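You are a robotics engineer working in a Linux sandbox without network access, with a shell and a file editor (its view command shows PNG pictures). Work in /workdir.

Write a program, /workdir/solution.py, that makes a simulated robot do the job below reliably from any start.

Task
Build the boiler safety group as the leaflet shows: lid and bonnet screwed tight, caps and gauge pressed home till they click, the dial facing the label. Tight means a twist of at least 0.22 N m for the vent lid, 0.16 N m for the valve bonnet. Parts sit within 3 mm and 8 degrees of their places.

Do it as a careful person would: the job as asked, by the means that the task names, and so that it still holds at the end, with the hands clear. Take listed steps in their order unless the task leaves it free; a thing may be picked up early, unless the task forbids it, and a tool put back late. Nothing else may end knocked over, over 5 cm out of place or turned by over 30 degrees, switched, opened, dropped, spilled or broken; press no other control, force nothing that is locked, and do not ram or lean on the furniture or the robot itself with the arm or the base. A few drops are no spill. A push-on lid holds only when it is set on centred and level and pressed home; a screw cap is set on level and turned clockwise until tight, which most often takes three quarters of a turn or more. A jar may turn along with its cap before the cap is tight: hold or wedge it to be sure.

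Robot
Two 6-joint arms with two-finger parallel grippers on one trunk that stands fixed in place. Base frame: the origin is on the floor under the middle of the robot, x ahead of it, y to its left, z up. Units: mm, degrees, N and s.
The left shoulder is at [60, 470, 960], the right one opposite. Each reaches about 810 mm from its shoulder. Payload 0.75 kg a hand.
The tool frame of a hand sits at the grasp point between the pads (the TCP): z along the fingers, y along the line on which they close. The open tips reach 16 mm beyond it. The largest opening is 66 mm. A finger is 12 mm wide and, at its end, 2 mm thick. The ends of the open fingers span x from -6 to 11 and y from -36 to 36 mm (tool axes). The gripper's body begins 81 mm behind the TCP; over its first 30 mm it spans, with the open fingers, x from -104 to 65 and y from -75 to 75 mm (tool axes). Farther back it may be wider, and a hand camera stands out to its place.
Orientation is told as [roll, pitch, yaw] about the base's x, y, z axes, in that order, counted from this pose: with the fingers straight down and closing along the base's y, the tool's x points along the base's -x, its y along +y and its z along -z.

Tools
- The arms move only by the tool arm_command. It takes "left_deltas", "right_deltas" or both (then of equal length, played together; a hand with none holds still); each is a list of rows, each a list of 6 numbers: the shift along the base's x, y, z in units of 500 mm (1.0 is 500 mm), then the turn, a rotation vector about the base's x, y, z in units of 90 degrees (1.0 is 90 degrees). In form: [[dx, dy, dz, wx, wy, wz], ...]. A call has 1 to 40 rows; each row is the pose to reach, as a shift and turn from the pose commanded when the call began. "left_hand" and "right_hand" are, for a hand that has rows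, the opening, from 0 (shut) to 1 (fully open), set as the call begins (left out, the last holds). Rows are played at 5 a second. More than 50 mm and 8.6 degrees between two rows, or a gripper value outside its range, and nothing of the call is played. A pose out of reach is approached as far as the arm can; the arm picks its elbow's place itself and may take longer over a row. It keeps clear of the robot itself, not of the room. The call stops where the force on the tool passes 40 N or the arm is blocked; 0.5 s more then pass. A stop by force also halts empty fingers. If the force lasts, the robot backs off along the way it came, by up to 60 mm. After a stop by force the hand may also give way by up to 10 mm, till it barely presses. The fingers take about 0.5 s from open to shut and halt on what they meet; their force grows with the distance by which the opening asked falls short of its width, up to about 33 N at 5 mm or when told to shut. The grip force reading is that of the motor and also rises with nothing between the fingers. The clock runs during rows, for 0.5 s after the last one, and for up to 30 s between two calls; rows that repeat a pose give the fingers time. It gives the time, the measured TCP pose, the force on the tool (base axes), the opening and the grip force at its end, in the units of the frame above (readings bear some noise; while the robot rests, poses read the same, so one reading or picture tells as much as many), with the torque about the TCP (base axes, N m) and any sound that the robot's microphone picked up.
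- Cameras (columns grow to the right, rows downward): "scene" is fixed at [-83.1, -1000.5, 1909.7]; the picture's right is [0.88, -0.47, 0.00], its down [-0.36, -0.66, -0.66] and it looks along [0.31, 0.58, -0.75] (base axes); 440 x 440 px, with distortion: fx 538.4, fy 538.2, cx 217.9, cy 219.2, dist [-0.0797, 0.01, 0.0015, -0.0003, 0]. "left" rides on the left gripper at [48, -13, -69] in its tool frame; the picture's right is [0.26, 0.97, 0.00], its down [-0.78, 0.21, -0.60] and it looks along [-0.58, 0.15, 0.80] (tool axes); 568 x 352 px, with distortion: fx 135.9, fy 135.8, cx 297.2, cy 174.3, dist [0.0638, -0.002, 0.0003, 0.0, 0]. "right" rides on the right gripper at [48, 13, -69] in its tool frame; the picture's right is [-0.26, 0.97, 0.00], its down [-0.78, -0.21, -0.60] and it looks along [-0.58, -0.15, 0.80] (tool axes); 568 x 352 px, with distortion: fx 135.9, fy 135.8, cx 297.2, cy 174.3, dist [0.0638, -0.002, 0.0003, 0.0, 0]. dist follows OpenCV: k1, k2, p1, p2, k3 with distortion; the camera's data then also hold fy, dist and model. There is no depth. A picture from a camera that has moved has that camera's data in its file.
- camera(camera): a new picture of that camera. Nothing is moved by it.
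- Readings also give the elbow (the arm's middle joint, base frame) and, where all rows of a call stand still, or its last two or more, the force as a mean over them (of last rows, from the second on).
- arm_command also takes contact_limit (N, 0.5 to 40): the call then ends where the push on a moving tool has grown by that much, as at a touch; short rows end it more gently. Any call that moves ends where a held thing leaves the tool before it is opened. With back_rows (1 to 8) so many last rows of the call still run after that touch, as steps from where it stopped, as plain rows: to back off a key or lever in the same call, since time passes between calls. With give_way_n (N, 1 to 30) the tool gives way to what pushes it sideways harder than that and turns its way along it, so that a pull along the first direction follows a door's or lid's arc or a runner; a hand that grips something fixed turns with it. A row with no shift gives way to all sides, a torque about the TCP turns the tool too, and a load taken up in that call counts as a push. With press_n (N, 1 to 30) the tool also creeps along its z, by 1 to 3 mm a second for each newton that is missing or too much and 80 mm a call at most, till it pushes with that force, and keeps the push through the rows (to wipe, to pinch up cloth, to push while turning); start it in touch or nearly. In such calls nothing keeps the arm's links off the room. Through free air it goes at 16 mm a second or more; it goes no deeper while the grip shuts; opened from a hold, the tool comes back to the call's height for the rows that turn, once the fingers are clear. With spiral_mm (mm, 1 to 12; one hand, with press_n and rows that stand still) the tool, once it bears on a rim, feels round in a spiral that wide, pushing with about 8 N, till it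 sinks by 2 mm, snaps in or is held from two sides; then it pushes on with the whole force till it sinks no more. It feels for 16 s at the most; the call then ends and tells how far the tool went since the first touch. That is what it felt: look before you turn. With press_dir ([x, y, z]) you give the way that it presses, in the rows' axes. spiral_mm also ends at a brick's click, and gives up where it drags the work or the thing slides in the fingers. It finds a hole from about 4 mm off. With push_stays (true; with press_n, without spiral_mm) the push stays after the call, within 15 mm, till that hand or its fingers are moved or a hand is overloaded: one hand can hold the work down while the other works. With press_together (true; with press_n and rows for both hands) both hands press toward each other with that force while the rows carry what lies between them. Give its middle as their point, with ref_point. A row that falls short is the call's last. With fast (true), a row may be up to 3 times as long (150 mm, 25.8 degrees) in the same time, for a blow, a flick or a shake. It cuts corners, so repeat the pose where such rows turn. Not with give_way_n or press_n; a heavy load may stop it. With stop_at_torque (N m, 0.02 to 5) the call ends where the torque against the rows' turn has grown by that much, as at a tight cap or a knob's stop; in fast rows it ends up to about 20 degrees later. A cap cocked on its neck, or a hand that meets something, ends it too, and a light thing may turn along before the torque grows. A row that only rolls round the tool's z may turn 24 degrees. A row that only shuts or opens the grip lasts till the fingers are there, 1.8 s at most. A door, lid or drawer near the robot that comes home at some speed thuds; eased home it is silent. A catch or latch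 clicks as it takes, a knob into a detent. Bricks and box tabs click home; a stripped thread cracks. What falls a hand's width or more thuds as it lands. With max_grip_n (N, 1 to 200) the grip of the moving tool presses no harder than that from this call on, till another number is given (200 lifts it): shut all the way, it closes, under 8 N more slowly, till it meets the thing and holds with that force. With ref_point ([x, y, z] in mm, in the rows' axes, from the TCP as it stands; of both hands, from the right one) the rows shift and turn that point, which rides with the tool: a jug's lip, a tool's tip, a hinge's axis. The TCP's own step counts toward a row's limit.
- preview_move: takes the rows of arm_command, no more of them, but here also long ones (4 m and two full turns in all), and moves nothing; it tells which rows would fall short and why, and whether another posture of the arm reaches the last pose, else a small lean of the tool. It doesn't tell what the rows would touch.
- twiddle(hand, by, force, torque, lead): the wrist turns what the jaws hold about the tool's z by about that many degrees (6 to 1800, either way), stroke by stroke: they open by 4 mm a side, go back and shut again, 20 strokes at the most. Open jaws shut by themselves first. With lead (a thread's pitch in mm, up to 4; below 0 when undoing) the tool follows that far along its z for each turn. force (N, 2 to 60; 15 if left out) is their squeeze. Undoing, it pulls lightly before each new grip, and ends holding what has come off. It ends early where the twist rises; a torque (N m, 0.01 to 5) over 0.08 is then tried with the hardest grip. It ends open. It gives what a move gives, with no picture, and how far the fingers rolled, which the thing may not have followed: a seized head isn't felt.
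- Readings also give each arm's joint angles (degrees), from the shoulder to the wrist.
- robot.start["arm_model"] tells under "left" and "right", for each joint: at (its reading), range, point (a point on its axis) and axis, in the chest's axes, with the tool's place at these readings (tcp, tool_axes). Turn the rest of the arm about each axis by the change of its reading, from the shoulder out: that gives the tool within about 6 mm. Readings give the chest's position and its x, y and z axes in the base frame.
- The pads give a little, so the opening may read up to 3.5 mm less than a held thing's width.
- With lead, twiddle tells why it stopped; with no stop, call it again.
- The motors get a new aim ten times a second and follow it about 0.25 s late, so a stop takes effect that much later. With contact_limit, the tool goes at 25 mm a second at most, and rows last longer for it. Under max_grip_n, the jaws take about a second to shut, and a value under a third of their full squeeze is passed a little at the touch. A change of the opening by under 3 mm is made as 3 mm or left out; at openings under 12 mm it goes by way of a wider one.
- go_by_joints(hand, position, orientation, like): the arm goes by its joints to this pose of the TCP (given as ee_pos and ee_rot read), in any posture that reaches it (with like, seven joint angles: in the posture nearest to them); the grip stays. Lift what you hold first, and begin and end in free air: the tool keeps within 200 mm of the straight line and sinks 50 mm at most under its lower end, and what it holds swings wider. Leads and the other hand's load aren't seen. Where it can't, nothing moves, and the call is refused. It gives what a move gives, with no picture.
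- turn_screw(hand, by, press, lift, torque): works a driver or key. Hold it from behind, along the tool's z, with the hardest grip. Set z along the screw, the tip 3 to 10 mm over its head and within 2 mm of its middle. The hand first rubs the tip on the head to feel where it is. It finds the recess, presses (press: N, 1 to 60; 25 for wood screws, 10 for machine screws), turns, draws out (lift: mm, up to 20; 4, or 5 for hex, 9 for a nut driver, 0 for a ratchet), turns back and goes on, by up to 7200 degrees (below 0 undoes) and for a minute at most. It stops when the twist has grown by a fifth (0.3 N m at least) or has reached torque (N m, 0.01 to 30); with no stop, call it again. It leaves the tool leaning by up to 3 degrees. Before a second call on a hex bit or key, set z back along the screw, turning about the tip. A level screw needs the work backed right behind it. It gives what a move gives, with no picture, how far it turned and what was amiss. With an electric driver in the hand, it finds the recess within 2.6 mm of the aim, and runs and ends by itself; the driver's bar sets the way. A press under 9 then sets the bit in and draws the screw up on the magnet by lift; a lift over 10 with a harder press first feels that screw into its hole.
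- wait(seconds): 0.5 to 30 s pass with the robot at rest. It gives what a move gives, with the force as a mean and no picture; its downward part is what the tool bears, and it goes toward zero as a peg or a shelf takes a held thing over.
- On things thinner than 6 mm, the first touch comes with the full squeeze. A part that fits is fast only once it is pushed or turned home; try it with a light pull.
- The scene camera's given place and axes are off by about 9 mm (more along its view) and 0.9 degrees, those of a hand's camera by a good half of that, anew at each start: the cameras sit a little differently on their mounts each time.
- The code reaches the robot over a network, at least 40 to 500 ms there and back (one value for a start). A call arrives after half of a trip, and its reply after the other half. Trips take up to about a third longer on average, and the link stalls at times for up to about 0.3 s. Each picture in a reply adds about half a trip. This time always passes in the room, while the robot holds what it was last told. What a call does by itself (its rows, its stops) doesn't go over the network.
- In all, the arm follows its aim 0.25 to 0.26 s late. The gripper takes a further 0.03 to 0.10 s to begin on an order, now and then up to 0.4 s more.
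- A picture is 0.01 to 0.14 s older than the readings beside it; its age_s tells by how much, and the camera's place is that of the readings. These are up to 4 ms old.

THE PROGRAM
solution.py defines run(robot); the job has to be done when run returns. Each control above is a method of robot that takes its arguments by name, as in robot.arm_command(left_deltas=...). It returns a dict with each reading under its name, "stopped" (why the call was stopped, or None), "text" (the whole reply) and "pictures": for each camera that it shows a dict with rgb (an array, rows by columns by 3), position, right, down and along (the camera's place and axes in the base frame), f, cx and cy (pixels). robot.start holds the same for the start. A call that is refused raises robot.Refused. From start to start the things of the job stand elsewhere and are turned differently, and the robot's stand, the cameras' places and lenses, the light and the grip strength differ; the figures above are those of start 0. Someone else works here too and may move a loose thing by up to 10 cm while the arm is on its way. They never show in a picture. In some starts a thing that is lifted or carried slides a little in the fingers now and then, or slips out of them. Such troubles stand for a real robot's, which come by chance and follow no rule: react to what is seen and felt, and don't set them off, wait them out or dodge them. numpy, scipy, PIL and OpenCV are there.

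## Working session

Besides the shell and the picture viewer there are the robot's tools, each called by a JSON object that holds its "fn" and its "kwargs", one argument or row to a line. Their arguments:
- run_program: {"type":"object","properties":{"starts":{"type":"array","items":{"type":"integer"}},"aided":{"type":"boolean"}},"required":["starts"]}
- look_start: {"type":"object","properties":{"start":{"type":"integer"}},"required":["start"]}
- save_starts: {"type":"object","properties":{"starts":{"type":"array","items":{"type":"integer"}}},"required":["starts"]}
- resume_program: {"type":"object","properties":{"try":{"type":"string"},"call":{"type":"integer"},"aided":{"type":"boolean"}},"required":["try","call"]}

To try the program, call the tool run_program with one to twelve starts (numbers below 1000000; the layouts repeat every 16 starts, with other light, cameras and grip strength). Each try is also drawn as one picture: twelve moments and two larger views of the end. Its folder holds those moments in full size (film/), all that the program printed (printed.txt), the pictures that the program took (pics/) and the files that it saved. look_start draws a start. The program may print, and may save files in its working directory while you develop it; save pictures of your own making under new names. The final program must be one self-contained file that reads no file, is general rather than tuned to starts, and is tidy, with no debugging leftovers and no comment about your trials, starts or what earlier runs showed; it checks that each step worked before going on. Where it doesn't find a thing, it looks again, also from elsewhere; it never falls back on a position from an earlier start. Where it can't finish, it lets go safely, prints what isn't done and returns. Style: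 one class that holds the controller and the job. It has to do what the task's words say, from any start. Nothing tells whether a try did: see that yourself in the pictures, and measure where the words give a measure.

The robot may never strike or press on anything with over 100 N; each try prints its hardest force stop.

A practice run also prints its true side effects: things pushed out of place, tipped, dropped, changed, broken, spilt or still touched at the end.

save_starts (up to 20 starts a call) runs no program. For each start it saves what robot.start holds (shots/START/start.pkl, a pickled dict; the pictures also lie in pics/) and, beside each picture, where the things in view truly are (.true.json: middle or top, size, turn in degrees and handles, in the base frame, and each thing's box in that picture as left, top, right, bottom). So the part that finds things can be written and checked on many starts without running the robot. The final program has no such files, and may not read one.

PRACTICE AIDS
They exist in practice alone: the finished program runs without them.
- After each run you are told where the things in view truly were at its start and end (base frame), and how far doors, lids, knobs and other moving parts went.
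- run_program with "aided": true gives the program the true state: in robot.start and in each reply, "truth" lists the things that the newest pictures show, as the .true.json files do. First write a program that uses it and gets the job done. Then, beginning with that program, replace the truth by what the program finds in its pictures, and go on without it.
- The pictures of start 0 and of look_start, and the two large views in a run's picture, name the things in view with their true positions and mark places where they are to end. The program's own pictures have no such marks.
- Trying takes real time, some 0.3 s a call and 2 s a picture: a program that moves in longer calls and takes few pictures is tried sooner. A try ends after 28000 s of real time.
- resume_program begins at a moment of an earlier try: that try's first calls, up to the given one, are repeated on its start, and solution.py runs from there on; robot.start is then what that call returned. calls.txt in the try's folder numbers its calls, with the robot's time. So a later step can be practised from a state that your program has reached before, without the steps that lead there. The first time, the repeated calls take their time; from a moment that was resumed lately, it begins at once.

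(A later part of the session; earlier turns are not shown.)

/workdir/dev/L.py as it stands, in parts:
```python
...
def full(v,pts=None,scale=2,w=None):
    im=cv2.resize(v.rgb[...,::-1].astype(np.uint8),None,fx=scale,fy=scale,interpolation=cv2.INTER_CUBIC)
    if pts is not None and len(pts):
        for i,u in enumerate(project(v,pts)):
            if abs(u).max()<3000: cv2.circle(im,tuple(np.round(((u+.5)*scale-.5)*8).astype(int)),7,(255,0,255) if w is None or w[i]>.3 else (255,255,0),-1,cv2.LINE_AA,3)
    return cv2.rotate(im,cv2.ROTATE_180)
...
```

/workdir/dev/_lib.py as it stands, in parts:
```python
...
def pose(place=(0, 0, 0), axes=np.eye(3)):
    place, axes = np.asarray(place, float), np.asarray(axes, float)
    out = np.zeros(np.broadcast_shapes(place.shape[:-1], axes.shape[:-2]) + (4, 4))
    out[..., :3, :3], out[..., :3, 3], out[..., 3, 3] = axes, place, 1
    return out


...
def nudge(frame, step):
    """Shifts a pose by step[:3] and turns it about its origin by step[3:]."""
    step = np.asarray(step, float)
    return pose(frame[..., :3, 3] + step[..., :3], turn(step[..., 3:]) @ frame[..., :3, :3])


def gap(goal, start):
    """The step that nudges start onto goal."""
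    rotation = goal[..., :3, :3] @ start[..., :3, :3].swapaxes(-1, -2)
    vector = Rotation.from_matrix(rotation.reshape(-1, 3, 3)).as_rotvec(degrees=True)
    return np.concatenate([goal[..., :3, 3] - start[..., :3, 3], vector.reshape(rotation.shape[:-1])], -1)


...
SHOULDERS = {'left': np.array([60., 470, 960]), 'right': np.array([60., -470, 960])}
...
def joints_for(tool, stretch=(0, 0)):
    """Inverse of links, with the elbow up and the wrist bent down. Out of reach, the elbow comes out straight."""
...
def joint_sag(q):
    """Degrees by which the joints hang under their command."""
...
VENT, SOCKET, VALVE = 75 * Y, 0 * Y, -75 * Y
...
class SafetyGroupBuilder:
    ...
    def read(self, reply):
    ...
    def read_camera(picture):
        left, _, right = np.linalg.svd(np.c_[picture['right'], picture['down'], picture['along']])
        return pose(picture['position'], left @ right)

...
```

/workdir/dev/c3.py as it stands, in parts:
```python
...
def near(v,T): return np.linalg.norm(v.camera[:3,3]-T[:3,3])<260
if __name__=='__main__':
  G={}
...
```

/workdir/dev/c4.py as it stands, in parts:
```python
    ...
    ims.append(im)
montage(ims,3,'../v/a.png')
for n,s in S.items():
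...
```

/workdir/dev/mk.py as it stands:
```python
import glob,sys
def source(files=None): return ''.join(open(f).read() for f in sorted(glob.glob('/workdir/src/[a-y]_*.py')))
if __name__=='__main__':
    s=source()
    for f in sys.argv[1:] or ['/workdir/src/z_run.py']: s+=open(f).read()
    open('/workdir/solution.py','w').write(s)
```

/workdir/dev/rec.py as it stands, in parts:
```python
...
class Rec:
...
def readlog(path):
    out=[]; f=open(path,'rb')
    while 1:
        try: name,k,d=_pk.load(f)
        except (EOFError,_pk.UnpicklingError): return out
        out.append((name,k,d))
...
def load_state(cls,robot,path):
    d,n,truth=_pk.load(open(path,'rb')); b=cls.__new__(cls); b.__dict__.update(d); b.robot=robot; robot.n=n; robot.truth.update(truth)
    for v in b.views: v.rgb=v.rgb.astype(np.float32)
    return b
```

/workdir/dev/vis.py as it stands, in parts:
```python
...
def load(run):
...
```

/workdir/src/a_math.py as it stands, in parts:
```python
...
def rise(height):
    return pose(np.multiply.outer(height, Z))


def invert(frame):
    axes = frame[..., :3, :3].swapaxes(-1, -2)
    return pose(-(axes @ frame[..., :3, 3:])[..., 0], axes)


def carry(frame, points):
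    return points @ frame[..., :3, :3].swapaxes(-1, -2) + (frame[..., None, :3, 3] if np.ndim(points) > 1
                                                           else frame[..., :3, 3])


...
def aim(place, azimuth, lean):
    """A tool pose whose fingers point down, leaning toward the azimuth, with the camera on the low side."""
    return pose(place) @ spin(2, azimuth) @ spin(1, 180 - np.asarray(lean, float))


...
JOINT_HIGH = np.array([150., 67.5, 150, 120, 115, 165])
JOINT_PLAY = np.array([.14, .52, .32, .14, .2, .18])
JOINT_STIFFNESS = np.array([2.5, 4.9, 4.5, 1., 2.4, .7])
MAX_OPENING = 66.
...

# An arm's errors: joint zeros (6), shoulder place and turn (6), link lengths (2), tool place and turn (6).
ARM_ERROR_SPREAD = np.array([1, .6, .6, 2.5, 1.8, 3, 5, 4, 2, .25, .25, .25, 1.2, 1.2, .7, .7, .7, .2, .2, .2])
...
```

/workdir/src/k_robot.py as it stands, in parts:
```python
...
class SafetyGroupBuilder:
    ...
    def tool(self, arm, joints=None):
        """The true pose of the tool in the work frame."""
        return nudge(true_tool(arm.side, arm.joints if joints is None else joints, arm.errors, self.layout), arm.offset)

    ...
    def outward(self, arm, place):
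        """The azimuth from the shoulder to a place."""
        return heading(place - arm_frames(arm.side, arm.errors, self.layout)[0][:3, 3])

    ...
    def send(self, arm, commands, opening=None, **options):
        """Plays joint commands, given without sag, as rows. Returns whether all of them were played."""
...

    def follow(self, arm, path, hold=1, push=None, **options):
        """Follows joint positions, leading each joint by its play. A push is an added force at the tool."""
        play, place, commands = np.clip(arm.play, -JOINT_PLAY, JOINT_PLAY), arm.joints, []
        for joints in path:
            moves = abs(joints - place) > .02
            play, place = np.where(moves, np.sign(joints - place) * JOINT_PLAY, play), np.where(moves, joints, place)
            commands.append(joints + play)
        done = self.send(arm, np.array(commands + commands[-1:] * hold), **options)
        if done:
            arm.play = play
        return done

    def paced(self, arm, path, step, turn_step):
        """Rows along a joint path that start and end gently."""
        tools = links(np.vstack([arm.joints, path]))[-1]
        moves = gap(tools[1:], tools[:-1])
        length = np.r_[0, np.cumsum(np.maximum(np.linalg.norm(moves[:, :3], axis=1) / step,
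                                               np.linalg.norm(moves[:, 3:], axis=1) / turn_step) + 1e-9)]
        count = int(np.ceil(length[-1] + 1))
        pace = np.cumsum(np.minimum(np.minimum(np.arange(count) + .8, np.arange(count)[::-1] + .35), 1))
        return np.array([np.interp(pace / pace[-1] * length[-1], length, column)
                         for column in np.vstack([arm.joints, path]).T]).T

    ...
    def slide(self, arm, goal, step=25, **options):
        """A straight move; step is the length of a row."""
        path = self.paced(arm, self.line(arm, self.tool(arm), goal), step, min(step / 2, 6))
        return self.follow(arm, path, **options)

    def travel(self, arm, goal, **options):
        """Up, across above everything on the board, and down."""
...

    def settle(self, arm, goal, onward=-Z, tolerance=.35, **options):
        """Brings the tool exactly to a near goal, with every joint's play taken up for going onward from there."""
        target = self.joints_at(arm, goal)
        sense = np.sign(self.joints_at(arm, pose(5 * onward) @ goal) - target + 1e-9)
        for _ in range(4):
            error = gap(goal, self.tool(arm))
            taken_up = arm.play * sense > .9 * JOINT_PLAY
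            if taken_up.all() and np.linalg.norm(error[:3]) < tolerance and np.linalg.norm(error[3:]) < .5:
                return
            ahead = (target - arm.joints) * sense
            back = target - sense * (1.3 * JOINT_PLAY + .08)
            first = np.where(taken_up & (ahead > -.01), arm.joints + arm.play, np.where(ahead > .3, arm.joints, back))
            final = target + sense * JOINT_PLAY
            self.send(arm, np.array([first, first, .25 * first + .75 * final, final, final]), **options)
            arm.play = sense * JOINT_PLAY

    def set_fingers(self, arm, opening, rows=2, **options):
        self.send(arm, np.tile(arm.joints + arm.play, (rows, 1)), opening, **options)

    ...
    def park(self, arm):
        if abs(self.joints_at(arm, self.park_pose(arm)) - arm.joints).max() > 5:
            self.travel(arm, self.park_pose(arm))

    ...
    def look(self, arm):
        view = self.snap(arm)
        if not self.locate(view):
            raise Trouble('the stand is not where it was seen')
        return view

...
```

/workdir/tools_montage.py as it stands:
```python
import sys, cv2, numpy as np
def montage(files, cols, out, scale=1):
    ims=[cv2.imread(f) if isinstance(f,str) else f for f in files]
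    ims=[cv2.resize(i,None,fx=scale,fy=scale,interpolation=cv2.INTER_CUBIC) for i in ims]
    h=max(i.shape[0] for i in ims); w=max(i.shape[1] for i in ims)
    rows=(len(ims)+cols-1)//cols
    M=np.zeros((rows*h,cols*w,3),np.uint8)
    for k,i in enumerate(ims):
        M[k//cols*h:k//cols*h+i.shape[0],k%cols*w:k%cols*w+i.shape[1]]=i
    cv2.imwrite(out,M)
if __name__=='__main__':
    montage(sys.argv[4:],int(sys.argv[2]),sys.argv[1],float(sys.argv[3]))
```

```bash
cd /workdir/dev; python -c "import matplotlib; print(matplotlib.__version__)"; cat > d2.py <<'E'
from L import *
def plot(series,W=520,H=170,ylim=None,title=''):
    im=np.full((H,W,3),255,np.uint8); al=np.concatenate([np.asarray(s,float) for s in series]); lo,hi=ylim or (al.min(),al.max())
    for s,c in zip(series,[(200,0,0),(0,0,220),(0,150,0),(150,0,150),(0,150,150),(80,80,80)]):
        p=np.c_[np.linspace(5,W-5,len(s)),H-5-(np.array(s)-lo)/(hi-lo)*(H-10)].astype(int); cv2.polylines(im,[p],False,c,1)
        for a in p: cv2.circle(im,tuple(a),1,c,-1)
    cv2.putText(im,f'{title} {lo:.2f}..{hi:.2f}',(5,12),0,.4,(0,0,0)); cv2.rectangle(im,(0,0),(W-1,H-1),(0,0,0)); return im
if __name__=='__main__':
    cols=[]
    for st,side in ((3,'left'),(11,'left'),(11,'right')):
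        o=[a for a in pickle.load(open(f'../runs/009_start{st}/out.pkl','rb')) if a[0]==side]
        c=np.array([a[2] for a in o]); q=np.array([a[3] for a in o])
        cols.append(np.vstack([plot([c[:,j],q[:,j]],title=f'{st}{side} J{j+1}') for j in range(6)]))
    cv2.imwrite('../v/a.png',np.hstack(cols))
E
python d2.py
```

```text
Traceback (most recent call last):
  File "<string>", line 1, in <module>
    import matplotlib; print(matplotlib.__version__)
    ^^^^^^^^^^^^^^^^^
ModuleNotFoundError: No module named 'matplotlib'
```

View /workdir/v/a.png

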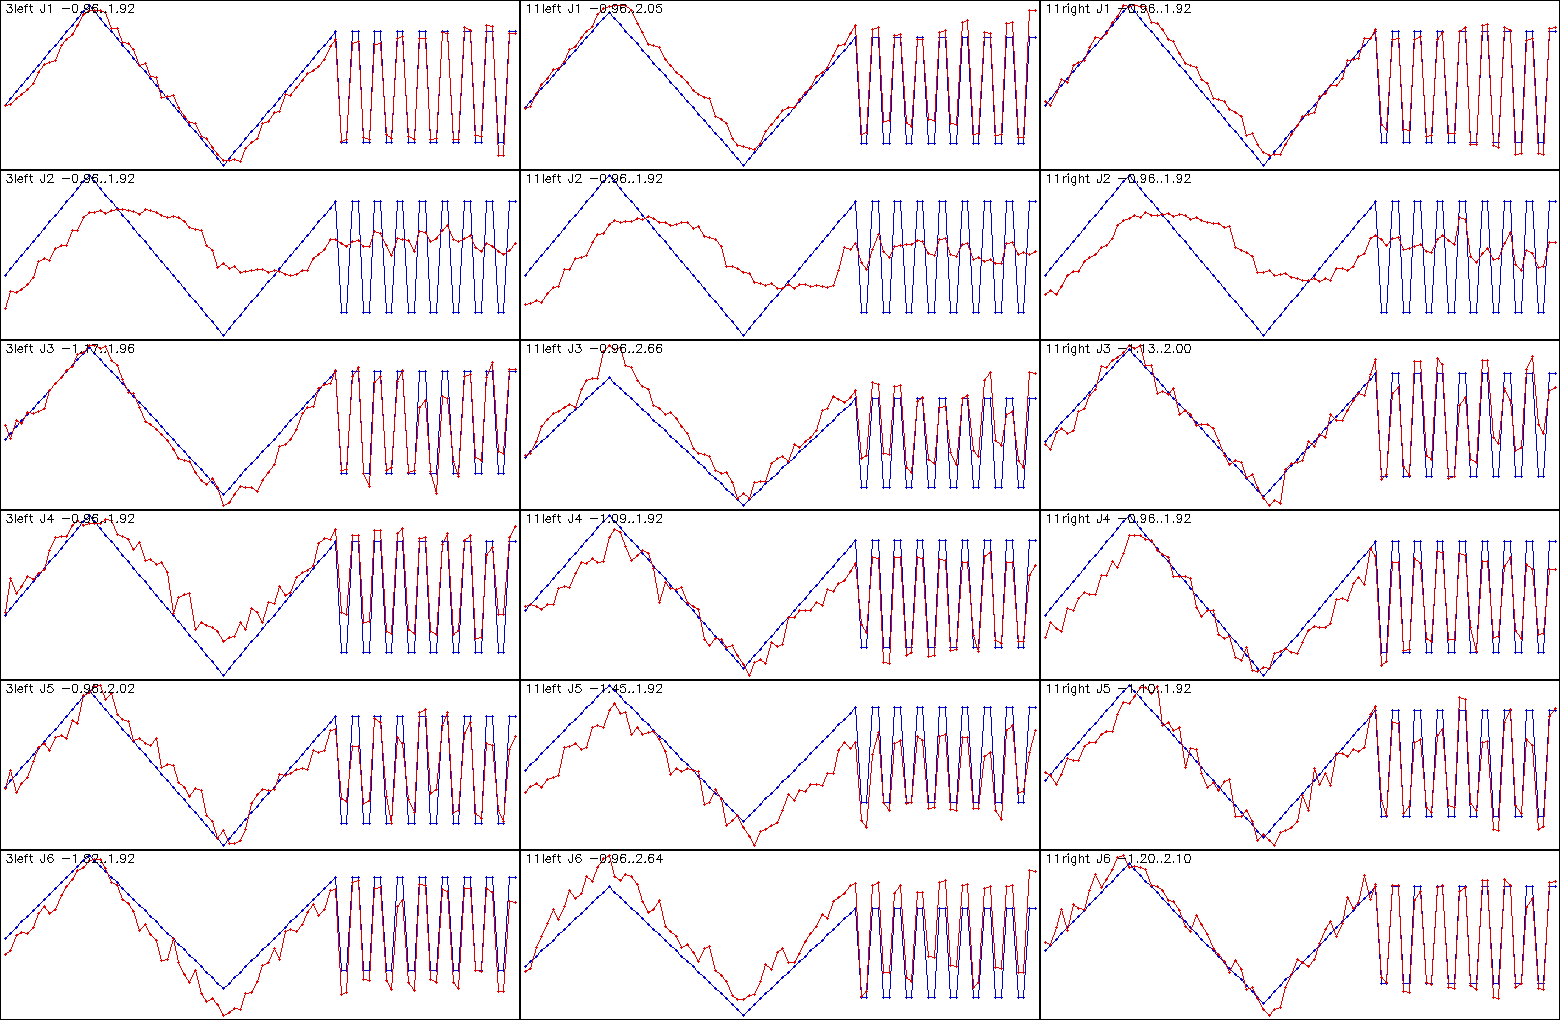

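```bash
cd /workdir/dev; cat > d3.py <<'E'
from L import *
exec(open('rec.py').read())
def rd(d,s):
    axes = Rotation.from_euler('xyz', d[s + '_ee_rot'], degrees=True).as_matrix() * [-1, 1, -1]
    return pose(d[s+'_ee_pos']-SHOULDERS[s],axes)
log=readlog('../runs/009_start11/log.pkl'); s='left'; prev=None
for i,(name,k,d) in enumerate(log[:95]):
    T=rd(d,s); q=np.array(d[s+'_joint angles'])[[0,1,3,4,5,6]]
    if prev is not None and (3<i<17 or 61<i<78): print(i,len(k[s+'_deltas']),'cmd',np.array(k[s+'_deltas'][-1])*([500]*3+[90]*3),'got',gap(T,prev),q-pq,joints_for(T)-q*[-1,1,1,1,1,1])
    prev=T; pq=q
print('other arm',[ (log[i][2]['right_ee_pos']) for i in range(3,90,12)])
E
python d3.py
```

```text
4 1 cmd [ 0.71  1.47 -2.3   0.38  0.13  0.02] got [ 1.1   2.4  -2.7   0.45  0.12 -0.13] [-0.3  0.   0.4  0.   0.  -0.5] [ 0.01 -0.05  0.04  1.    0.01  0.34]
5 1 cmd [ 0.7   1.48 -2.29  0.38  0.14  0.02] got [ 0.5   1.6  -1.8   0.2   0.09 -0.04] [-0.1  0.   0.2  0.   0.  -0.2] [ 0.07 -0.09  0.17  0.94 -0.09  0.79]
6 1 cmd [ 0.69  1.49 -2.29  0.38  0.14  0.02] got [ 0.4   1.4  -3.1   0.53  0.19 -0.13] [-0.2  0.1  0.3  0.   0.1 -0.3] [-0.03 -0.02  0.02  1.03 -0.01  1.38]
7 1 cmd [ 0.68  1.5  -2.28  0.38  0.14  0.02] got [ 0.9   1.5  -2.2   0.33  0.1  -0.09] [-0.2  0.2  0.   0.   0.2 -0.4] [-0.06 -0.11  0.17  1.03 -0.17  2.09]
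8 1 cmd [ 0.67  1.51 -2.28  0.38  0.14  0.02] got [ 0.6   0.9  -0.6   0.19 -0.04  0.21] [ 0.   0.   0.  -0.3  0.   0.2] [-0.03 -0.09  0.21  1.62 -0.14  1.66]
9 1 cmd [ 0.66  1.52 -2.27  0.38  0.14  0.02] got [-0.1   2.2  -4.8   0.82  0.6  -0.09] [-0.1  0.3  0.2  0.   0.5 -0.2] [ 0.01 -0.09  0.1   1.66 -0.04  2.15]
10 1 cmd [ 0.65  1.53 -2.26  0.38  0.14  0.02] got [ 1.2   1.7  -0.5   0.19 -0.05 -0.09] [-0.2  0.   0.   0.   0.  -0.3] [ 0.02 -0.09  0.17  1.64 -0.01  2.81]
11 1 cmd [ 0.63  1.53 -2.26  0.38  0.14  0.02] got [ 1.2   0.8  -1.7   0.26  0.02  0.21] [-0.1  0.2  0.1 -0.3  0.   0.1] [-0.02 -0.08  0.    2.21  0.04  2.54]
12 1 cmd [ 0.62  1.54 -2.25  0.38  0.15  0.02] got [ 0.9   2.2  -2.7   0.39  0.04  0.06] [-0.1  0.   0.3 -0.3  0.   0. ] [ 0.05 -0.07  0.09  2.71 -0.08  2.66]
13 1 cmd [ 0.61  1.55 -2.24  0.38  0.15  0.02] got [ 0.3   1.4  -1.9   0.33  0.09 -0.19] [-0.1  0.1  0.1  0.   0.1 -0.4] [ 0.08 -0.14  0.2   2.69 -0.14  3.44]
14 1 cmd [ 0.6   1.56 -2.24  0.38  0.15  0.02] got [ 0.    1.6  -3.4   0.49  0.5   0.2 ] [-0.1  0.2  0.1  0.   0.4  0.1] [ 0.06 -0.1   0.14  2.79 -0.11  3.22]
15 1 cmd [ 0.59  1.57 -2.23  0.38  0.15  0.02] got [ 1.4   1.5  -1.6   0.2   0.08 -0.05] [-0.3  0.1  0.   0.   0.  -0.3] [-0.01 -0.06  0.16  2.72 -0.08  3.84]
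16 1 cmd [ 0.58  1.58 -2.22  0.38  0.15  0.02] got [-0.5   2.1  -4.4   0.48  0.36 -0.05] [-0.1  0.1  0.6  0.   0.  -0.2] [ 0.01 -0.13  0.16  2.74 -0.12  4.23]
62 10 cmd [-11.66 -24.72  38.2   -6.39  -2.26  -0.36] got [-10.   -23.7   17.6   -4.3   -0.86   0.04] [ 2.  -0.4 -1.6  1.3 -1.6  2.4] [-0.08 -0.06  0.15  0.15 -0.09 -1.77]
63 1 cmd [0. 0. 0. 0. 0. 0.] got [ 0.    0.    1.1  -0.2  -0.09 -0.06] [ 0.  -0.1  0.   0.  -0.1  0. ] [-0.04 -0.09  0.21  0.   -0.13 -1.65]
64 10 cmd [ 11.66  24.72 -38.2    6.39   2.26   0.36] got [  9.7   23.2  -18.3    4.41   0.75  -0.02] [-1.9  0.4  1.7 -1.4  1.5 -2.3] [-0.   -0.13  0.15  2.8  -0.09  3.02]
65 1 cmd [0. 0. 0. 0. 0. 0.] got [-0.3   1.   -3.3   0.49  0.5   0.  ] [-0.1  0.2  0.   0.1  0.5 -0.2] [-0.05 -0.06  0.12  2.69 -0.13  3.3 ]
66 10 cmd [-11.66 -24.72  38.2   -6.39  -2.26  -0.36] got [ -9.8  -23.1   16.9   -4.53  -0.36  -0.06] [ 1.8 -0.3 -1.5  1.9 -1.6  2.1] [-0.02 -0.06  0.05 -1.17 -0.   -0.84]
67 1 cmd [0. 0. 0. 0. 0. 0.] got [ 0.3  -0.2   1.6  -0.2  -0.22  0.  ] [ 0.   0.  -0.2  0.   0.   0. ] [-0.02 -0.17  0.24 -1.18 -0.17 -0.83]
68 10 cmd [ 11.66  24.72 -38.2    6.39   2.26   0.36] got [  8.9   21.8  -15.6    4.33   0.28   0.12] [-1.6  0.2  1.6 -2.   1.4 -1.9] [-0.01 -0.17  0.16  2.82 -0.15  2.85]
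69 1 cmd [0. 0. 0. 0. 0. 0.] got [-0.1   0.2  -0.4   0.13  0.01 -0.15] [ 0.   0.   0.   0.   0.  -0.1] [ 0.   -0.16  0.18  2.81 -0.09  3.14]
70 5 cmd [-11.66 -24.72  38.2   -6.39  -2.26  -0.36] got [ -8.2  -22.5   15.4   -4.33  -0.27   0.08] [ 1.6  0.  -1.8  1.8 -1.4  2.1] [-0.05 -0.13  0.14 -0.83 -0.02 -1.04]
71 1 cmd [0. 0. 0. 0. 0. 0.] got [-0.2  -0.6   0.8  -0.07 -0.07  0.  ] [ 0.1 -0.1  0.   0.   0.   0.1] [-0.02 -0.03  0.03 -0.78 -0.   -1.23]
72 5 cmd [ 11.66  24.72 -38.2    6.39   2.26   0.36] got [  8.5   21.7  -14.7    4.2    0.27  -0.03] [-1.6  0.1  1.5 -1.9  1.4 -2. ] [ 0.01 -0.06  0.12  2.9  -0.02  2.77]
73 1 cmd [0. 0. 0. 0. 0. 0.] got [ 0.   0.1 -0.4  0.   0.   0. ] [0.  0.  0.1 0.  0.  0. ] [ 0.02 -0.08  0.12  2.9  -0.1   2.78]
74 5 cmd [-11.66 -24.72  38.2   -6.39  -2.26  -0.36] got [ -8.3  -20.5   14.9   -4.02  -0.42  -0.31] [ 1.5 -0.2 -1.5  2.  -1.4  1.4] [ 0.   -0.1   0.22 -0.95 -0.13 -0.07]
75 1 cmd [0. 0. 0. 0. 0. 0.] got [ 0.   -0.2   0.9  -0.07 -0.07 -0.  ] [0. 0. 0. 0. 0. 0.] [-0.02 -0.13  0.14 -0.94 -0.11 -0.09]
76 5 cmd [ 11.66  24.72 -38.2    6.39   2.26   0.36] got [  9.5   21.3  -14.7    4.07   0.36   0.26] [-1.7  0.2  1.3 -1.9  1.4 -1.7] [-0.05 -0.04  0.09  2.76 -0.02  3.3 ]
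77 1 cmd [0. 0. 0. 0. 0. 0.] got [ 0.    0.3  -0.5   0.07  0.07 -0.  ] [0.  0.  0.  0.  0.1 0. ] [-0.02 -0.02  0.12  2.75 -0.07  3.33]
other arm [[325.1, -137.4, 1033.5], [325.1, -137.3, 1033.4], [325.0, -137.2, 1033.3], [325.0, -137.2, 1033.3], [325.0, -137.2, 1033.2], [325.0, -137.1, 1033.2], [324.9, -137.1, 1033.2], [324.9, -137.1, 1033.2]]
```

```bash
cd /workdir/dev; cat > d4.py <<'E'
from L import *
exec(open('rec.py').read())
def rd(d,s):
    axes = Rotation.from_euler('xyz', d[s + '_ee_rot'], degrees=True).as_matrix() * [-1, 1, -1]
    return pose(d[s+'_ee_pos']-SHOULDERS[s],axes)
for st in (3,11):
  for side in SHOULDERS:
    o=[a for a in pickle.load(open(f'../runs/009_start{st}/out.pkl','rb')) if a[0]==side]
    c=np.array([a[2] for a in o]); q=np.array([a[3] for a in o]); e=c-q
    up=np.r_[e[6:16],e[55:60]]; dn=e[34:40]; print(st,side,'band',(up.mean(0)-dn.mean(0))/2,'sd',up.std(0), 'hold moves',abs(q[61::2]-q[60::2]).mean(0))
    for n in range(4): 
        a=e[61+8*n:69+8*n:2]; print('   rows',(10,5,2,1)[n],'band',(a[1::2].mean(0)-a[::2].mean(0))/2,'rep',(abs(a[0]-a[2])+abs(a[1]-a[3]))/2)
o=pickle.load(open('../runs/007_start3/out.pkl','rb')); prev=None; R=[]
for tag,h,qc,q,F,t in o:
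    if tag=='w1':
        if prev is not None: R.append((q,np.sign(qc-prev),qc-q))
        prev=qc
Q,S,E=map(np.array,zip(*R)); G=np.array([joint_sag(q) for q in Q])
for j in (1,2):
    i=np.argsort(G[:,j]); print(j); print(np.c_[G[i,j],S[i,j],E[i,j]].T)
E
python d4.py
```

```text
3 left band [ 0.13  0.95 -0.04  0.19  0.24 -0.12] sd [0.07 0.08 0.1  0.14 0.14 0.13] hold moves [0.02 0.06 0.14 0.07 0.14 0.06]
   rows 10 band [ 0.13  0.91 -0.04  0.24  0.38 -0.1 ] rep [0.02 0.06 0.24 0.12 0.23 0.2 ]
   rows 5 band [ 0.09  0.84  0.18  0.09  0.15 -0.04] rep [0.02 0.09 0.31 0.09 0.42 0.18]
   rows 2 band [ 0.03  0.91  0.04  0.12  0.23 -0.03] rep [0.04 0.11 0.4  0.05 0.29 0.1 ]
   rows 1 band [-0.05  0.93  0.11  0.2   0.26  0.1 ] rep [0.23 0.05 0.13 0.39 0.12 0.32]
3 right band [ 0.13  0.87 -0.19  0.13  0.32  0.03] sd [0.07 0.29 0.15 0.17 0.12 0.16] hold moves [0.02 0.05 0.1  0.05 0.1  0.1 ]
   rows 10 band [ 0.09  0.83  0.24  0.18  0.1  -0.05] rep [0.17 0.24 0.22 0.09 0.28 0.07]
   rows 5 band [ 0.04  0.86  0.17  0.27  0.19 -0.01] rep [0.06 0.12 0.2  0.13 0.18 0.17]
   rows 2 band [ 0.02  0.95 -0.01  0.21  0.31 -0.03] rep [0.05 0.11 0.1  0.08 0.26 0.19]
   rows 1 band [-0.05  0.8   0.33  0.18  0.05 -0.16] rep [0.07 0.22 0.53 0.14 0.21 0.1 ]
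11 left band [ 0.1   0.95 -0.06  0.27  0.26 -0.13] sd [0.06 0.11 0.19 0.11 0.16 0.12] hold moves [0.02 0.05 0.09 0.06 0.12 0.05]
   rows 10 band [ 0.1   0.79  0.21  0.16  0.13 -0.1 ] rep [0.18 0.21 0.03 0.3  0.26 0.24]
   rows 5 band [0.17 0.91 0.26 0.11 0.29 0.07] rep [0.13 0.13 0.21 0.05 0.12 0.39]
   rows 2 band [ 0.04  0.95  0.13  0.13  0.32 -0.  ] rep [0.19 0.16 0.34 0.12 0.18 0.2 ]
   rows 1 band [-0.12  0.9   0.27  0.26  0.18 -0.03] rep [0.14 0.19 0.69 0.05 0.36 0.2 ]
11 right band [ 0.13  0.88  0.03  0.19  0.13 -0.06] sd [0.07 0.07 0.14 0.18 0.16 0.18] hold moves [0.04 0.06 0.11 0.07 0.11 0.06]
   rows 10 band [ 0.17  0.94  0.02  0.17  0.25 -0.02] rep [0.03 0.09 0.27 0.11 0.23 0.18]
   rows 5 band [ 0.06  0.81  0.15  0.22  0.09 -0.03] rep [0.07 0.21 0.49 0.05 0.33 0.06]
   rows 2 band [-0.06  0.82  0.3   0.24  0.1  -0.15] rep [0.08 0.18 0.58 0.17 0.48 0.15]
   rows 1 band [-0.09  0.82  0.33  0.4   0.12  0.01] rep [0.1  0.14 0.43 0.04 0.47 0.24]
1
[[ 0.2   0.28  0.33  0.35  0.42  0.43  0.6   0.6   0.63  0.64  0.65  0.83  0.86  0.88  0.92  0.92  0.93  0.96  0.98  1.17  1.19]
 [-1.   -1.   -1.   -1.   -1.   -1.   -1.   -1.    1.   -1.    1.    1.    1.    1.   -1.   -1.    1.    1.   -1.    1.    1.  ]
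 [ 0.48  0.34 -0.33 -0.04 -0.36  0.09 -0.6  -0.36  0.4  -0.19  0.67  0.05  0.91  0.65 -0.75 -0.75  0.61  0.75 -1.17  0.75  0.36]]
2
[[ 0.43  0.43  0.44  0.45  0.46  0.47  0.47  0.47  0.47  0.47  0.48  0.48  0.48  0.49  0.49  0.49  0.49  0.49  0.49  0.5   0.51]
 [-1.    1.   -1.    1.   -1.    1.    1.    1.    1.    1.   -1.    1.   -1.    1.    1.   -1.   -1.   -1.    1.   -1.   -1.  ]
 [-0.81 -0.07 -0.75 -0.7  -1.32 -0.44 -0.36 -0.57 -0.03 -0.69 -1.29 -0.97 -1.51 -0.23 -0.91 -1.71 -1.72 -2.22 -0.34 -1.55 -0.94]]
```

```bash
cd /workdir/dev; python - <<'E'
import re
s=open('../src/a_math.py').read()
s=s.replace("JOINT_PLAY = np.array([.14, .52, .32, .14, .2, .18])\n","")
s=s.replace('''# An arm's errors''','''def joint_play(q):
    """Degrees by which friction holds each moving joint behind its command."""
    return np.array([.13, .1, .25, .2, .25, .08]) + abs(joint_sag(q)) * [0, .62, 0, 0, 0, 0]


# An arm's errors''')
open('../src/a_math.py','w').write(s)
s=open('../src/k_robot.py').read()
a=s.index("    def follow("); b=s.index("    def paced(")
s=s[:a]+'''    def follow(self, arm, path, hold=1, **options):
        """Follows joint positions, leading each joint by its play."""
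        band = joint_play(arm.joints)
        lead, place, commands = np.clip(arm.play / band, -1, 1), arm.joints, []
        for joints, band in zip(path, joint_play(path)):
            moves = abs(joints - place) > .02
            lead, place = np.where(moves, np.sign(joints - place), lead), np.where(moves, joints, place)
            commands.append(joints + lead * band)
        done = self.send(arm, np.array(commands + commands[-1:] * hold), **options)
        if done:
            arm.play = lead * band
        return done

'''+s[b:]
a=s.index("    def settle("); b=s.index("    def set_fingers(")
s=s[:a]+'''    def lever(self, arm, point):
        """The mm that a point of the tool moves per degree of each joint."""
        places = carry(self.tool(arm, arm.joints + np.vstack([np.zeros(6), .01 * np.eye(6)])), point)
        return (places[1:] - places[0]).T / .01

    def line_up(self, arm, point, target, tolerance=.45):
        """Trims the wrist till the shoulder alone would lower a point of the tool onto the target.

        The joints stick and slip, so the fewer of them move, and the shorter their levers, the truer the motion.
        """
        for _ in range(10):
            lever = self.lever(arm, point)[:, [1, 3, 4]]
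            change = np.linalg.solve(lever, target - carry(self.tool(arm), point)) * [0, 1, 1]
            change *= np.linalg.norm((lever * change)[:2], axis=0) > tolerance
            if not change.any():
                return
            self.follow(arm, arm.joints + np.outer([.6, 1], [0, 0, 0, *np.clip(change[1:], -4, 4), 0]))

    def lower(self, arm, point, height, **options):
        """Lowers a point of the tool to a height with the shoulder alone. Returns how far above it it stays."""
        change = (height - carry(self.tool(arm), point)[2]) / self.lever(arm, point)[2, 1]
        count = int(abs(change) / .25) + 1
        self.follow(arm, arm.joints + np.outer(np.arange(1, count + 1) / count, [0, change, 0, 0, 0, 0]), **options)
        return carry(self.tool(arm), point)[2] - height

'''+s[b:]
open('../src/k_robot.py','w').write(s)
E
cat > x3.py <<'E'

def run(robot):
    r=Rec(robot); b=load_state(SafetyGroupBuilder,r,'/workdir/runs/008_start11/s0.pkl'); b.read(robot.start)
    print({k:v for k,v in r.truth['float'].items()})
    for arm,P in zip(b.arms,(VENT,VALVE)):
        for az,lean in ((0,35),(25,45),(-20,40)):
            goal=aim(P+150*Z,b.outward(arm,P)+az,lean); pt=carry(invert(goal),P+125*Z); T=P+121*Z
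            b.travel(arm,rise(25)@goal); b.slide(arm,goal,step=10); e0=gap(goal,b.tool(arm))
            if e0[2]<-2: b.lower(arm,pt,125)
            b.look(arm); n=r.n; b.line_up(arm,pt,T); n=r.n-n; z=carry(b.tool(arm),pt)[2]
            b.lower(arm,pt,121); e1=carry(b.tool(arm),pt)-T; b.look(arm); e2=carry(b.tool(arm),pt)-T
            b.lower(arm,pt,115); e3=carry(b.tool(arm),pt)-T
            print(arm.side,'slide',e0[:3],n,'z %.1f'%z,'landed',e1,e2,'on',e3,'tilt',gap(goal,b.tool(arm))[3:])
        b.park(arm)
E
python mk.py rec.py x3.py
```

```text
(no output)
```

{"fn": "resume_program", "kwargs": {
  "try": "008_start11",
  "call": 20,
  "aided": true
}}

```text
start 11: the program ran to its end; ended at 143 s after 72 calls; force stops 0; side effects: none; picture: runs/010_start11/film.png
truly, at the start (base frame, mm): float middle [473.0, 259.0, 756.0], turned 105.0 degrees; fibre washer middle [533.0, 310.0, 741.0], turned -90.0 degrees; valve spindle middle [458.0, -281.0, 762.0], turned 94.0 degrees; spring middle [644.0, -341.0, 749.0], turned 52.0 degrees; spring collar middle [488.0, -79.0, 736.0], turned 59.0 degrees; vent lid middle [691.0, 344.0, 748.0], turned -55.0 degrees; vent cap middle [619.0, 303.0, 739.0], turned 126.0 degrees; valve bonnet middle [705.0, -204.0, 750.0], turned -11.0 degrees; valve cap middle [434.0, -153.0, 729.0], turned -60.0 degrees; pressure gauge middle [719.0, 210.0, 768.0], turned 59.0 degrees; safety group stand middle [573.0, 20.0, 782.0], turned -90.0 degrees; safety group kit board middle [603.0, 20.0, 735.0], turned -90.0 degrees
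truly, at the end (base frame, mm): float middle [473.0, 259.0, 756.0], turned 105.0 degrees; fibre washer middle [533.0, 310.0, 741.0], turned -90.0 degrees; valve spindle middle [458.0, -281.0, 762.0], turned 94.0 degrees; spring middle [644.0, -341.0, 749.0], turned 52.0 degrees; spring collar middle [488.0, -79.0, 736.0], turned 59.0 degrees; vent lid middle [691.0, 344.0, 748.0], turned -55.0 degrees; vent cap middle [619.0, 303.0, 739.0], turned 126.0 degrees; valve bonnet middle [705.0, -204.0, 750.0], turned -11.0 degrees; valve cap middle [434.0, -153.0, 729.0], turned -60.0 degrees; pressure gauge middle [719.0, 210.0, 768.0], turned 59.0 degrees
{'name': 'float', 'centre': [473.0, 259.0, 756.0], 'size': [33.0, 33.0, 48.0], 'yaw': 105.0, 'tilt': 0, 'foot_top_z': [732.0, 780.0]}
left slide [-0.65 -2.59 -0.79] 10 z 122.4 landed [ 2.4  -0.56  1.59] [ 1.76 -0.65  1.91] on [ 1.49  0.49 -3.05] tilt [ 0.93 -0.23 -0.73]
left slide [-1.26 -0.37 -0.72] 2 z 123.4 landed [-1.68 -0.12 -1.15] [-1.87 -0.18 -0.8 ] on [-2.49  0.45 -5.61] tilt [ 0.54 -1.41 -0.15]
left slide [ 0.64 -0.   -0.27] 4 z 122.9 landed [ 0.78 -0.73  1.99] [-0.02 -0.41  2.54] on [-1.27 -0.2  -3.2 ] tilt [ 0.29 -0.4  -0.43]
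right slide [-1.23  3.08 -0.09] 2 z 122.9 landed [0.16 0.16 2.  ] [ 0.62 -0.81  1.39] on [ 0.15 -1.31 -3.8 ] tilt [-0.73 -1.04  0.44]
right slide [ 1.84 -0.38  2.21] 7 z 121.4 landed [0.01 0.74 0.58] [ 1.    0.22 -0.27] on [ 0.14  0.72 -5.7 ] tilt [ 0.14 -0.19 -0.06]
right slide [-0.75  1.1   0.54] 9 z 119.2 landed [1.08 1.27 4.33] [1.7  1.04 4.48] on [ 2.18  1.17 -2.47] tilt [-0.21  0.66 -0.5 ]
```

```bash
cd /workdir/dev; cat > d5.py <<'E'
from L import *
exec(open('rec.py').read())
def rd(d,s):
    axes = Rotation.from_euler('xyz', d[s + '_ee_rot'], degrees=True).as_matrix() * [-1, 1, -1]
    return pose(d[s+'_ee_pos']-SHOULDERS[s],axes)
log=readlog(sys.argv[1]+'/log.pkl'); l0=readlog('../runs/008_start11/log.pkl')[0][2]
M={s:invert(rd(l0,s))@pose(-SHOULDERS[s])@SafetyGroupBuilder.read_camera(l0['pictures'][s]) for s in SHOULDERS}
prev={s:rd(log[0][2],s) for s in SHOULDERS}
for i,(name,k,d) in enumerate(log):
    if name=='camera':
        s=k['camera']; T=pose(-SHOULDERS[s])@SafetyGroupBuilder.read_camera(d['pictures'][s])@invert(M[s]); print(i,'   pic',gap(T,prev[s])[:3],joints_for(T)-joints_for(prev[s])); prev[s]=T
    if name=='arm_command':
        s='left' if 'left_deltas' in k else 'right'; T=rd(d,s); q0=joints_for(prev[s])
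        dc=joints_for(nudge(prev[s],np.array(k[s+'_deltas'][-1])*([500]*3+[90]*3)))-q0
        if len(k[s+'_deltas'])<9: print(i,s[0],len(k[s+'_deltas']),'dcmd',dc,'dq',joints_for(T)-q0)
        prev[s]=T
E
python d5.py ../runs/010_start11 | head -48
```

```text
2 l 5 dcmd [ 0.51  1.57  2.1   0.55 -3.6  -0.06] dq [ 0.51  1.32  2.32 -0.1  -3.42  0.39]
3    pic [-0.19  0.6  -0.24] [ 0.06 -0.03  0.06 -0.12  0.1   0.15]
4 l 3 dcmd [ 0.01 -0.04  0.01 -1.49 -0.48  0.19] dq [ 0.01  0.2  -0.13 -0.33 -0.65 -0.53]
5 l 3 dcmd [ 0.    0.01 -0.   -0.61  0.75  0.02] dq [ 0.02 -0.    0.33 -1.31  0.12  0.65]
6 l 3 dcmd [-0.   -0.01  0.01  0.97 -0.81 -0.03] dq [ 0.02  0.   -0.    0.14 -0.29  0.09]
7 l 3 dcmd [-0.   -0.    0.    0.3   0.   -0.01] dq [ 0.    0.08 -0.03  1.15 -0.2  -0.43]
8 l 3 dcmd [ 0.01  0.01 -0.   -1.25  0.71  0.03] dq [-0.   -0.04  0.11 -0.55  0.57 -0.35]
9 l 3 dcmd [ 0.   -0.01  0.01 -0.21 -1.   -0.  ] dq [ 0.01  0.04 -0.11 -0.84 -0.16  0.54]
10 l 3 dcmd [-0.01 -0.01  0.01  0.93 -0.2  -0.03] dq [ 0.05  0.02  0.03  0.47 -0.91  0.06]
11 l 3 dcmd [-0.    0.01 -0.01  0.    1.19 -0.01] dq [-0.02  0.06 -0.07  0.3   1.23 -0.19]
12 l 3 dcmd [ 0.   -0.01  0.01 -0.76 -0.95  0.02] dq [-0.01 -0.04  0.06 -0.68 -0.38 -0.01]
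13 l 3 dcmd [-0.   -0.01  0.01  0.82 -0.15 -0.03] dq [ 0.03 -0.02  0.06  0.66 -0.7  -0.13]
14 l 2 dcmd [ 0.    0.12 -0.    0.    0.01 -0.  ] dq [-0.    0.02  0.01  0.01 -0.22  0.01]
15    pic [-0.26 -0.22  0.25] [-0.02 -0.03 -0.01 -0.03  0.06 -0.02]
16 l 4 dcmd [ 0.    0.7  -0.02 -0.03  0.08  0.  ] dq [-0.02  0.35  0.23  0.46 -0.3  -0.3 ]
17 l 8 dcmd [ -7.08  -2.93   3.28  40.31   1.28 -57.38] dq [ -7.02  -2.81   2.91  40.     1.79 -57.  ]
18 l 5 dcmd [ 0.33  2.19  1.28  4.14 -2.52 -4.76] dq [ 0.33  2.09  1.3   3.61 -2.94 -4.01]
19    pic [ 0.1  -0.15  0.16] [-0.   -0.    0.    0.05 -0.05  0.  ]
20 l 3 dcmd [ 0.   -0.01  0.01 -0.83 -0.01  0.02] dq [-0.02  0.11  0.04  0.1   0.09 -0.85]
21 l 3 dcmd [ 0.   -0.    0.   -0.36 -0.    0.01] dq [ 0.    0.04  0.06 -0.08 -0.07 -0.05]
22 l 2 dcmd [ 0.    0.22 -0.   -0.01  0.01  0.  ] dq [ 0.02  0.13  0.15 -1.06 -0.12  0.69]
23    pic [0.11 0.06 0.48] [ 0.02 -0.04 -0.02 -0.09  0.01  0.09]
24 l 3 dcmd [-0.    0.43 -0.02 -0.01  0.01  0.09] dq [-0.02  0.44  0.02  0.18  0.03 -0.26]
26 l 5 dcmd [ 0.05  1.88  1.89 -2.52 -2.8   2.91] dq [ 0.01  1.73  2.02 -2.41 -2.71  2.54]
27    pic [-0.77  0.12  0.75] [-0.03 -0.2   0.2   0.02  0.   -0.02]
28 l 3 dcmd [-0.03 -0.21  0.02  0.02 -0.61 -0.02] dq [ 0.02  0.21  0.27  0.12 -0.96 -0.03]
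29 l 3 dcmd [ 0.   -0.    0.   -0.54  0.01  0.02] dq [ 0.01  0.06 -0.06 -1.1  -0.    0.65]
30 l 3 dcmd [-0.01 -0.    0.    0.95 -0.01 -0.03] dq [-0.01 -0.02  0.07  1.1  -0.03 -0.4 ]
31 l 3 dcmd [ 0.01 -0.    0.01 -0.96  0.01  0.03] dq [ 0.    0.04 -0.02 -0.69 -0.   -0.01]
32 l 2 dcmd [ 0.    0.17 -0.    0.    0.01 -0.  ] dq [-0.01 -0.01  0.09 -0.16 -0.29  0.16]
33    pic [-0.78  0.19  0.27] [-0.   -0.14  0.19 -0.1   0.04  0.13]
34 l 5 dcmd [-0.    0.64 -0.02  0.01  0.05 -0.01] dq [ 0.02  0.52 -0.   -0.29  0.12  0.34]
37 r 5 dcmd [-0.59  0.6   3.92  0.95 -4.4   0.1 ] dq [-0.6   0.26  4.52  0.53 -4.7   0.12]
38    pic [ 0.54 -0.79 -0.65] [-0.12 -0.02  0.2   0.17 -0.27 -0.24]
39 r 3 dcmd [-0.01 -0.04  0.01  1.61 -0.75 -0.28] dq [ 0.06  0.28 -0.19  1.57 -0.15 -0.07]
40 r 3 dcmd [ 0.01 -0.    0.   -0.86  0.    0.03] dq [-0.03  0.05 -0.08 -0.25  0.09 -0.17]
41 r 2 dcmd [ 0.    0.17 -0.01 -0.    0.01 -0.  ] dq [-0.01  0.05 -0.11  0.01  0.06 -0.01]
42    pic [ 0.49 -0.83 -0.51] [-0.11 -0.07  0.28  0.15 -0.33 -0.23]
43 r 4 dcmd [ 0.    0.59 -0.04  0.14  0.02 -0.22] dq [-0.01  0.54 -0.19 -0.01  0.17 -0.08]
44 r 8 dcmd [ -6.02  -3.29   4.67  34.84  -1.35 -52.92] dq [ -6.07  -3.35   4.53  35.22  -1.2  -53.06]
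45 r 5 dcmd [ 0.41  2.16  0.79  2.51 -2.18 -3.39] dq [ 0.19  2.16  1.2   3.11 -2.19 -4.11]
46    pic [ 0.88 -0.47 -0.91] [-0.09  0.15 -0.09  0.13 -0.06 -0.23]
47 r 3 dcmd [-0.09 -0.01 -0.08 -0.   -0.36 -0.07] dq [ 0.09  0.06 -0.11 -0.75 -0.18  0.79]
48 r 3 dcmd [-0.   -0.    0.01  0.37 -0.13 -0.01] dq [-0.02  0.02 -0.03  0.77 -0.03 -0.66]
49 r 3 dcmd [ 0.01 -0.    0.01 -0.84 -0.01  0.02] dq [ 0.04 -0.    0.02 -0.22 -0.12 -0.1 ]
50 r 3 dcmd [ 0.   -0.    0.   -0.4  -0.    0.01] dq [ 0.01  0.01  0.02 -1.21 -0.02  1.06]
51 r 3 dcmd [-0.01 -0.    0.01  1.16  0.02 -0.03] dq [-0.    0.05 -0.13  0.7  -0.15 -0.42]
52 r 3 dcmd [ 0.    0.01 -0.01 -0.    0.81 -0.01] dq [-0.04  0.01  0.05  0.34  0.72 -0.06]
```

```bash
cd /workdir/dev; cat > d6.py <<'E'
from L import *
exec(open('rec.py').read())
def rd(d,s):
    axes = Rotation.from_euler('xyz', d[s + '_ee_rot'], degrees=True).as_matrix() * [-1, 1, -1]
    return pose(d[s+'_ee_pos']-SHOULDERS[s],axes)
log=readlog('../runs/008_start11/log.pkl')+readlog('../runs/010_start11/log.pkl')
p=log[0][2]['pictures']['left']; print({k:v for k,v in p.items() if k!='rgb'})
for s in SHOULDERS:
  M0=None
  for i,(name,k,d) in enumerate(log):
    if 'left_ee_pos' in d: last=d
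    if s in d['pictures']:
        M=invert(rd(last,s))@pose(-SHOULDERS[s])@SafetyGroupBuilder.read_camera(d['pictures'][s])
        if M0 is None: M0=M
        q=np.array(last[s+'_joint angles'])[[0,1,3,4,5,6]]*[-1,1,1,-1,1,-1]
        print(s,i,M[:3,3],gap(M,M0)[3:],'  ik-q',joints_for(rd(last,s))-q)
E
python d6.py
```

```text
{'position': array([ 321.2,  182.4, 1097.1]), 'right': array([-0.25,  0.97,  0.01]), 'down': array([0.78, 0.2 , 0.59]), 'along': array([ 0.57,  0.16, -0.81]), 'f': 135.9, 'cx': 297.2, 'cy': 174.3, 'fy': 135.8, 'dist': array([ 0.06, -0.  ,  0.  ,  0.  ,  0.  ]), 'model': 'radial', 'age_s': 0.053}
left 0 [ 49.2  -11.86 -68.82] [0. 0. 0.]   ik-q [ 0.06 -0.11  0.15  0.05 -0.1  -0.04]
left 4 [ 49.81 -11.91 -69.15] [ 0.07 -0.    0.02]   ik-q [-0.   -0.02 -0.05  0.06  0.07 -0.05]
left 6 [ 48.75 -11.48 -69.05] [ 0.   -0.01 -0.03]   ik-q [-0.06 -0.27  0.43  0.03 -0.24 -0.11]
left 8 [ 49.66 -12.94 -69.6 ] [-0.01  0.07 -0.02]   ik-q [ 0.07 -0.04  0.17 -0.14 -0.14 -0.01]
left 10 [ 49.29 -11.78 -68.68] [ 0.03 -0.02 -0.05]   ik-q [-0.05 -0.13  0.1   0.04 -0.05 -0.03]
left 22 [ 49.39 -12.16 -69.1 ] [-0.04  0.01 -0.03]   ik-q [ 0.01 -0.11  0.06 -0.09 -0.05  0.14]
left 27 [ 49.32 -12.05 -69.35] [ 0.06 -0.   -0.01]   ik-q [-0.   -0.06  0.06  0.05 -0.1  -0.03]
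left 29 [ 49.42 -11.91 -69.28] [ 0.05 -0.01  0.04]   ik-q [-0.04 -0.01  0.    0.07  0.02 -0.11]
left 31 [ 48.98 -11.62 -68.79] [ 0.   -0.05 -0.  ]   ik-q [ 0.04 -0.03  0.08 -0.01 -0.03  0.04]
left 36 [ 49.06 -11.52 -69.03] [ 0.03 -0.06  0.03]   ik-q [ 0.01 -0.05  0.03 -0.05 -0.04  0.01]
left 38 [ 48.96 -11.8  -68.86] [-0.01  0.01  0.04]   ik-q [ 0.01 -0.08  0.18  0.11 -0.12 -0.22]
left 62 [ 49.58 -11.41 -69.02] [0.03 0.12 0.  ]   ik-q [-0.05 -0.19  0.22  0.14 -0.22 -0.22]
left 74 [ 49.11 -12.19 -69.1 ] [ 0.03  0.03 -0.02]   ik-q [ 0.01 -0.18  0.24 -0.06 -0.12  0.04]
left 78 [ 49.08 -11.92 -68.81] [ 0.04 -0.05  0.05]   ik-q [-0.04 -0.08  0.07 -0.02 -0.01 -0.09]
left 82 [ 48.8  -11.8  -69.11] [ 0.02 -0.   -0.02]   ik-q [-0.03 -0.1   0.12  0.19 -0.05 -0.19]
left 86 [ 49.15 -12.42 -69.74] [0.02 0.02 0.02]   ik-q [ 0.01 -0.11  0.11 -0.08 -0.03  0.08]
left 92 [ 49.48 -12.26 -69.46] [0.08 0.04 0.03]   ik-q [-0.01 -0.12  0.16 -0.09 -0.11 -0.07]
right 0 [ 46.96  12.82 -69.25] [0. 0. 0.]   ik-q [102.98  -0.12   0.19  -0.05  -0.11 102.47]
right 13 [ 47.32  12.19 -68.95] [ 0.03 -0.1   0.01]   ik-q [76.43 -0.13  0.15  1.43 -0.01 -4.15]
right 15 [ 47.17  12.7  -69.11] [0.06 0.01 0.03]   ik-q [ 95.96  -0.27   0.5  -55.26  -0.29  85.54]
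right 17 [ 47.63  12.01 -68.97] [-0.05 -0.04 -0.03]   ik-q [ 60.45  -0.37   0.68  14.01  -0.36 -46.71]
right 19 [ 47.02  12.57 -69.09] [-0.   -0.02 -0.01]   ik-q [36.95 -0.19  0.34 -5.21 -0.22 -9.93]
right 41 [ 47.81  12.05 -68.57] [ 0.06 -0.07  0.05]   ik-q [80.01 -0.12  0.14 -6.16 -0.07 -8.3 ]
right 46 [ 47.41  12.09 -68.89] [-0.   -0.06 -0.02]   ik-q [80.22 -0.17  0.23 -6.46 -0.14 -6.74]
right 48 [ 47.57  11.96 -68.94] [ 0.01 -0.06  0.02]   ik-q [80.41 -0.1   0.11 -6.63 -0.   -6.78]
right 50 [ 47.99  12.07 -68.85] [-0.03 -0.11 -0.02]   ik-q [  67.19   -0.11    0.08   71.81   -0.05 -120.73]
right 55 [ 47.78  12.14 -68.8 ] [ 0.06  0.02 -0.01]   ik-q [  67.75   -0.12    0.19   71.82   -0.08 -120.18]
right 57 [ 47.83  11.98 -68.92] [-0.   -0.07 -0.04]   ik-q [  67.57   -0.06    0.15   75.54   -0.04 -126.  ]
right 97 [ 47.61  11.87 -68.68] [-0.04 -0.09 -0.02]   ik-q [79.68 -0.11  0.2  -6.32 -0.04 -6.58]
right 101 [ 47.61  11.87 -68.82] [-0.02 -0.12 -0.02]   ik-q [79.58 -0.06  0.03 -3.42 -0.01 -7.46]
right 105 [ 47.77  11.92 -68.58] [ 0.04 -0.03 -0.04]   ik-q [  67.58   -0.18    0.24   73.24   -0.07 -122.14]
right 114 [ 47.72  11.91 -68.67] [ 0.06 -0.05 -0.02]   ik-q [  67.58   -0.11    0.22   73.39   -0.05 -121.75]
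right 118 [ 47.43  12.14 -68.64] [-0.07 -0.05  0.01]   ik-q [ 89.4   -0.04   0.13 -58.74  -0.04  74.44]
right 129 [ 47.06  12.59 -69.03] [-0.04 -0.11  0.02]   ik-q [ 89.41  -0.1    0.15 -58.91  -0.03  73.16]
```

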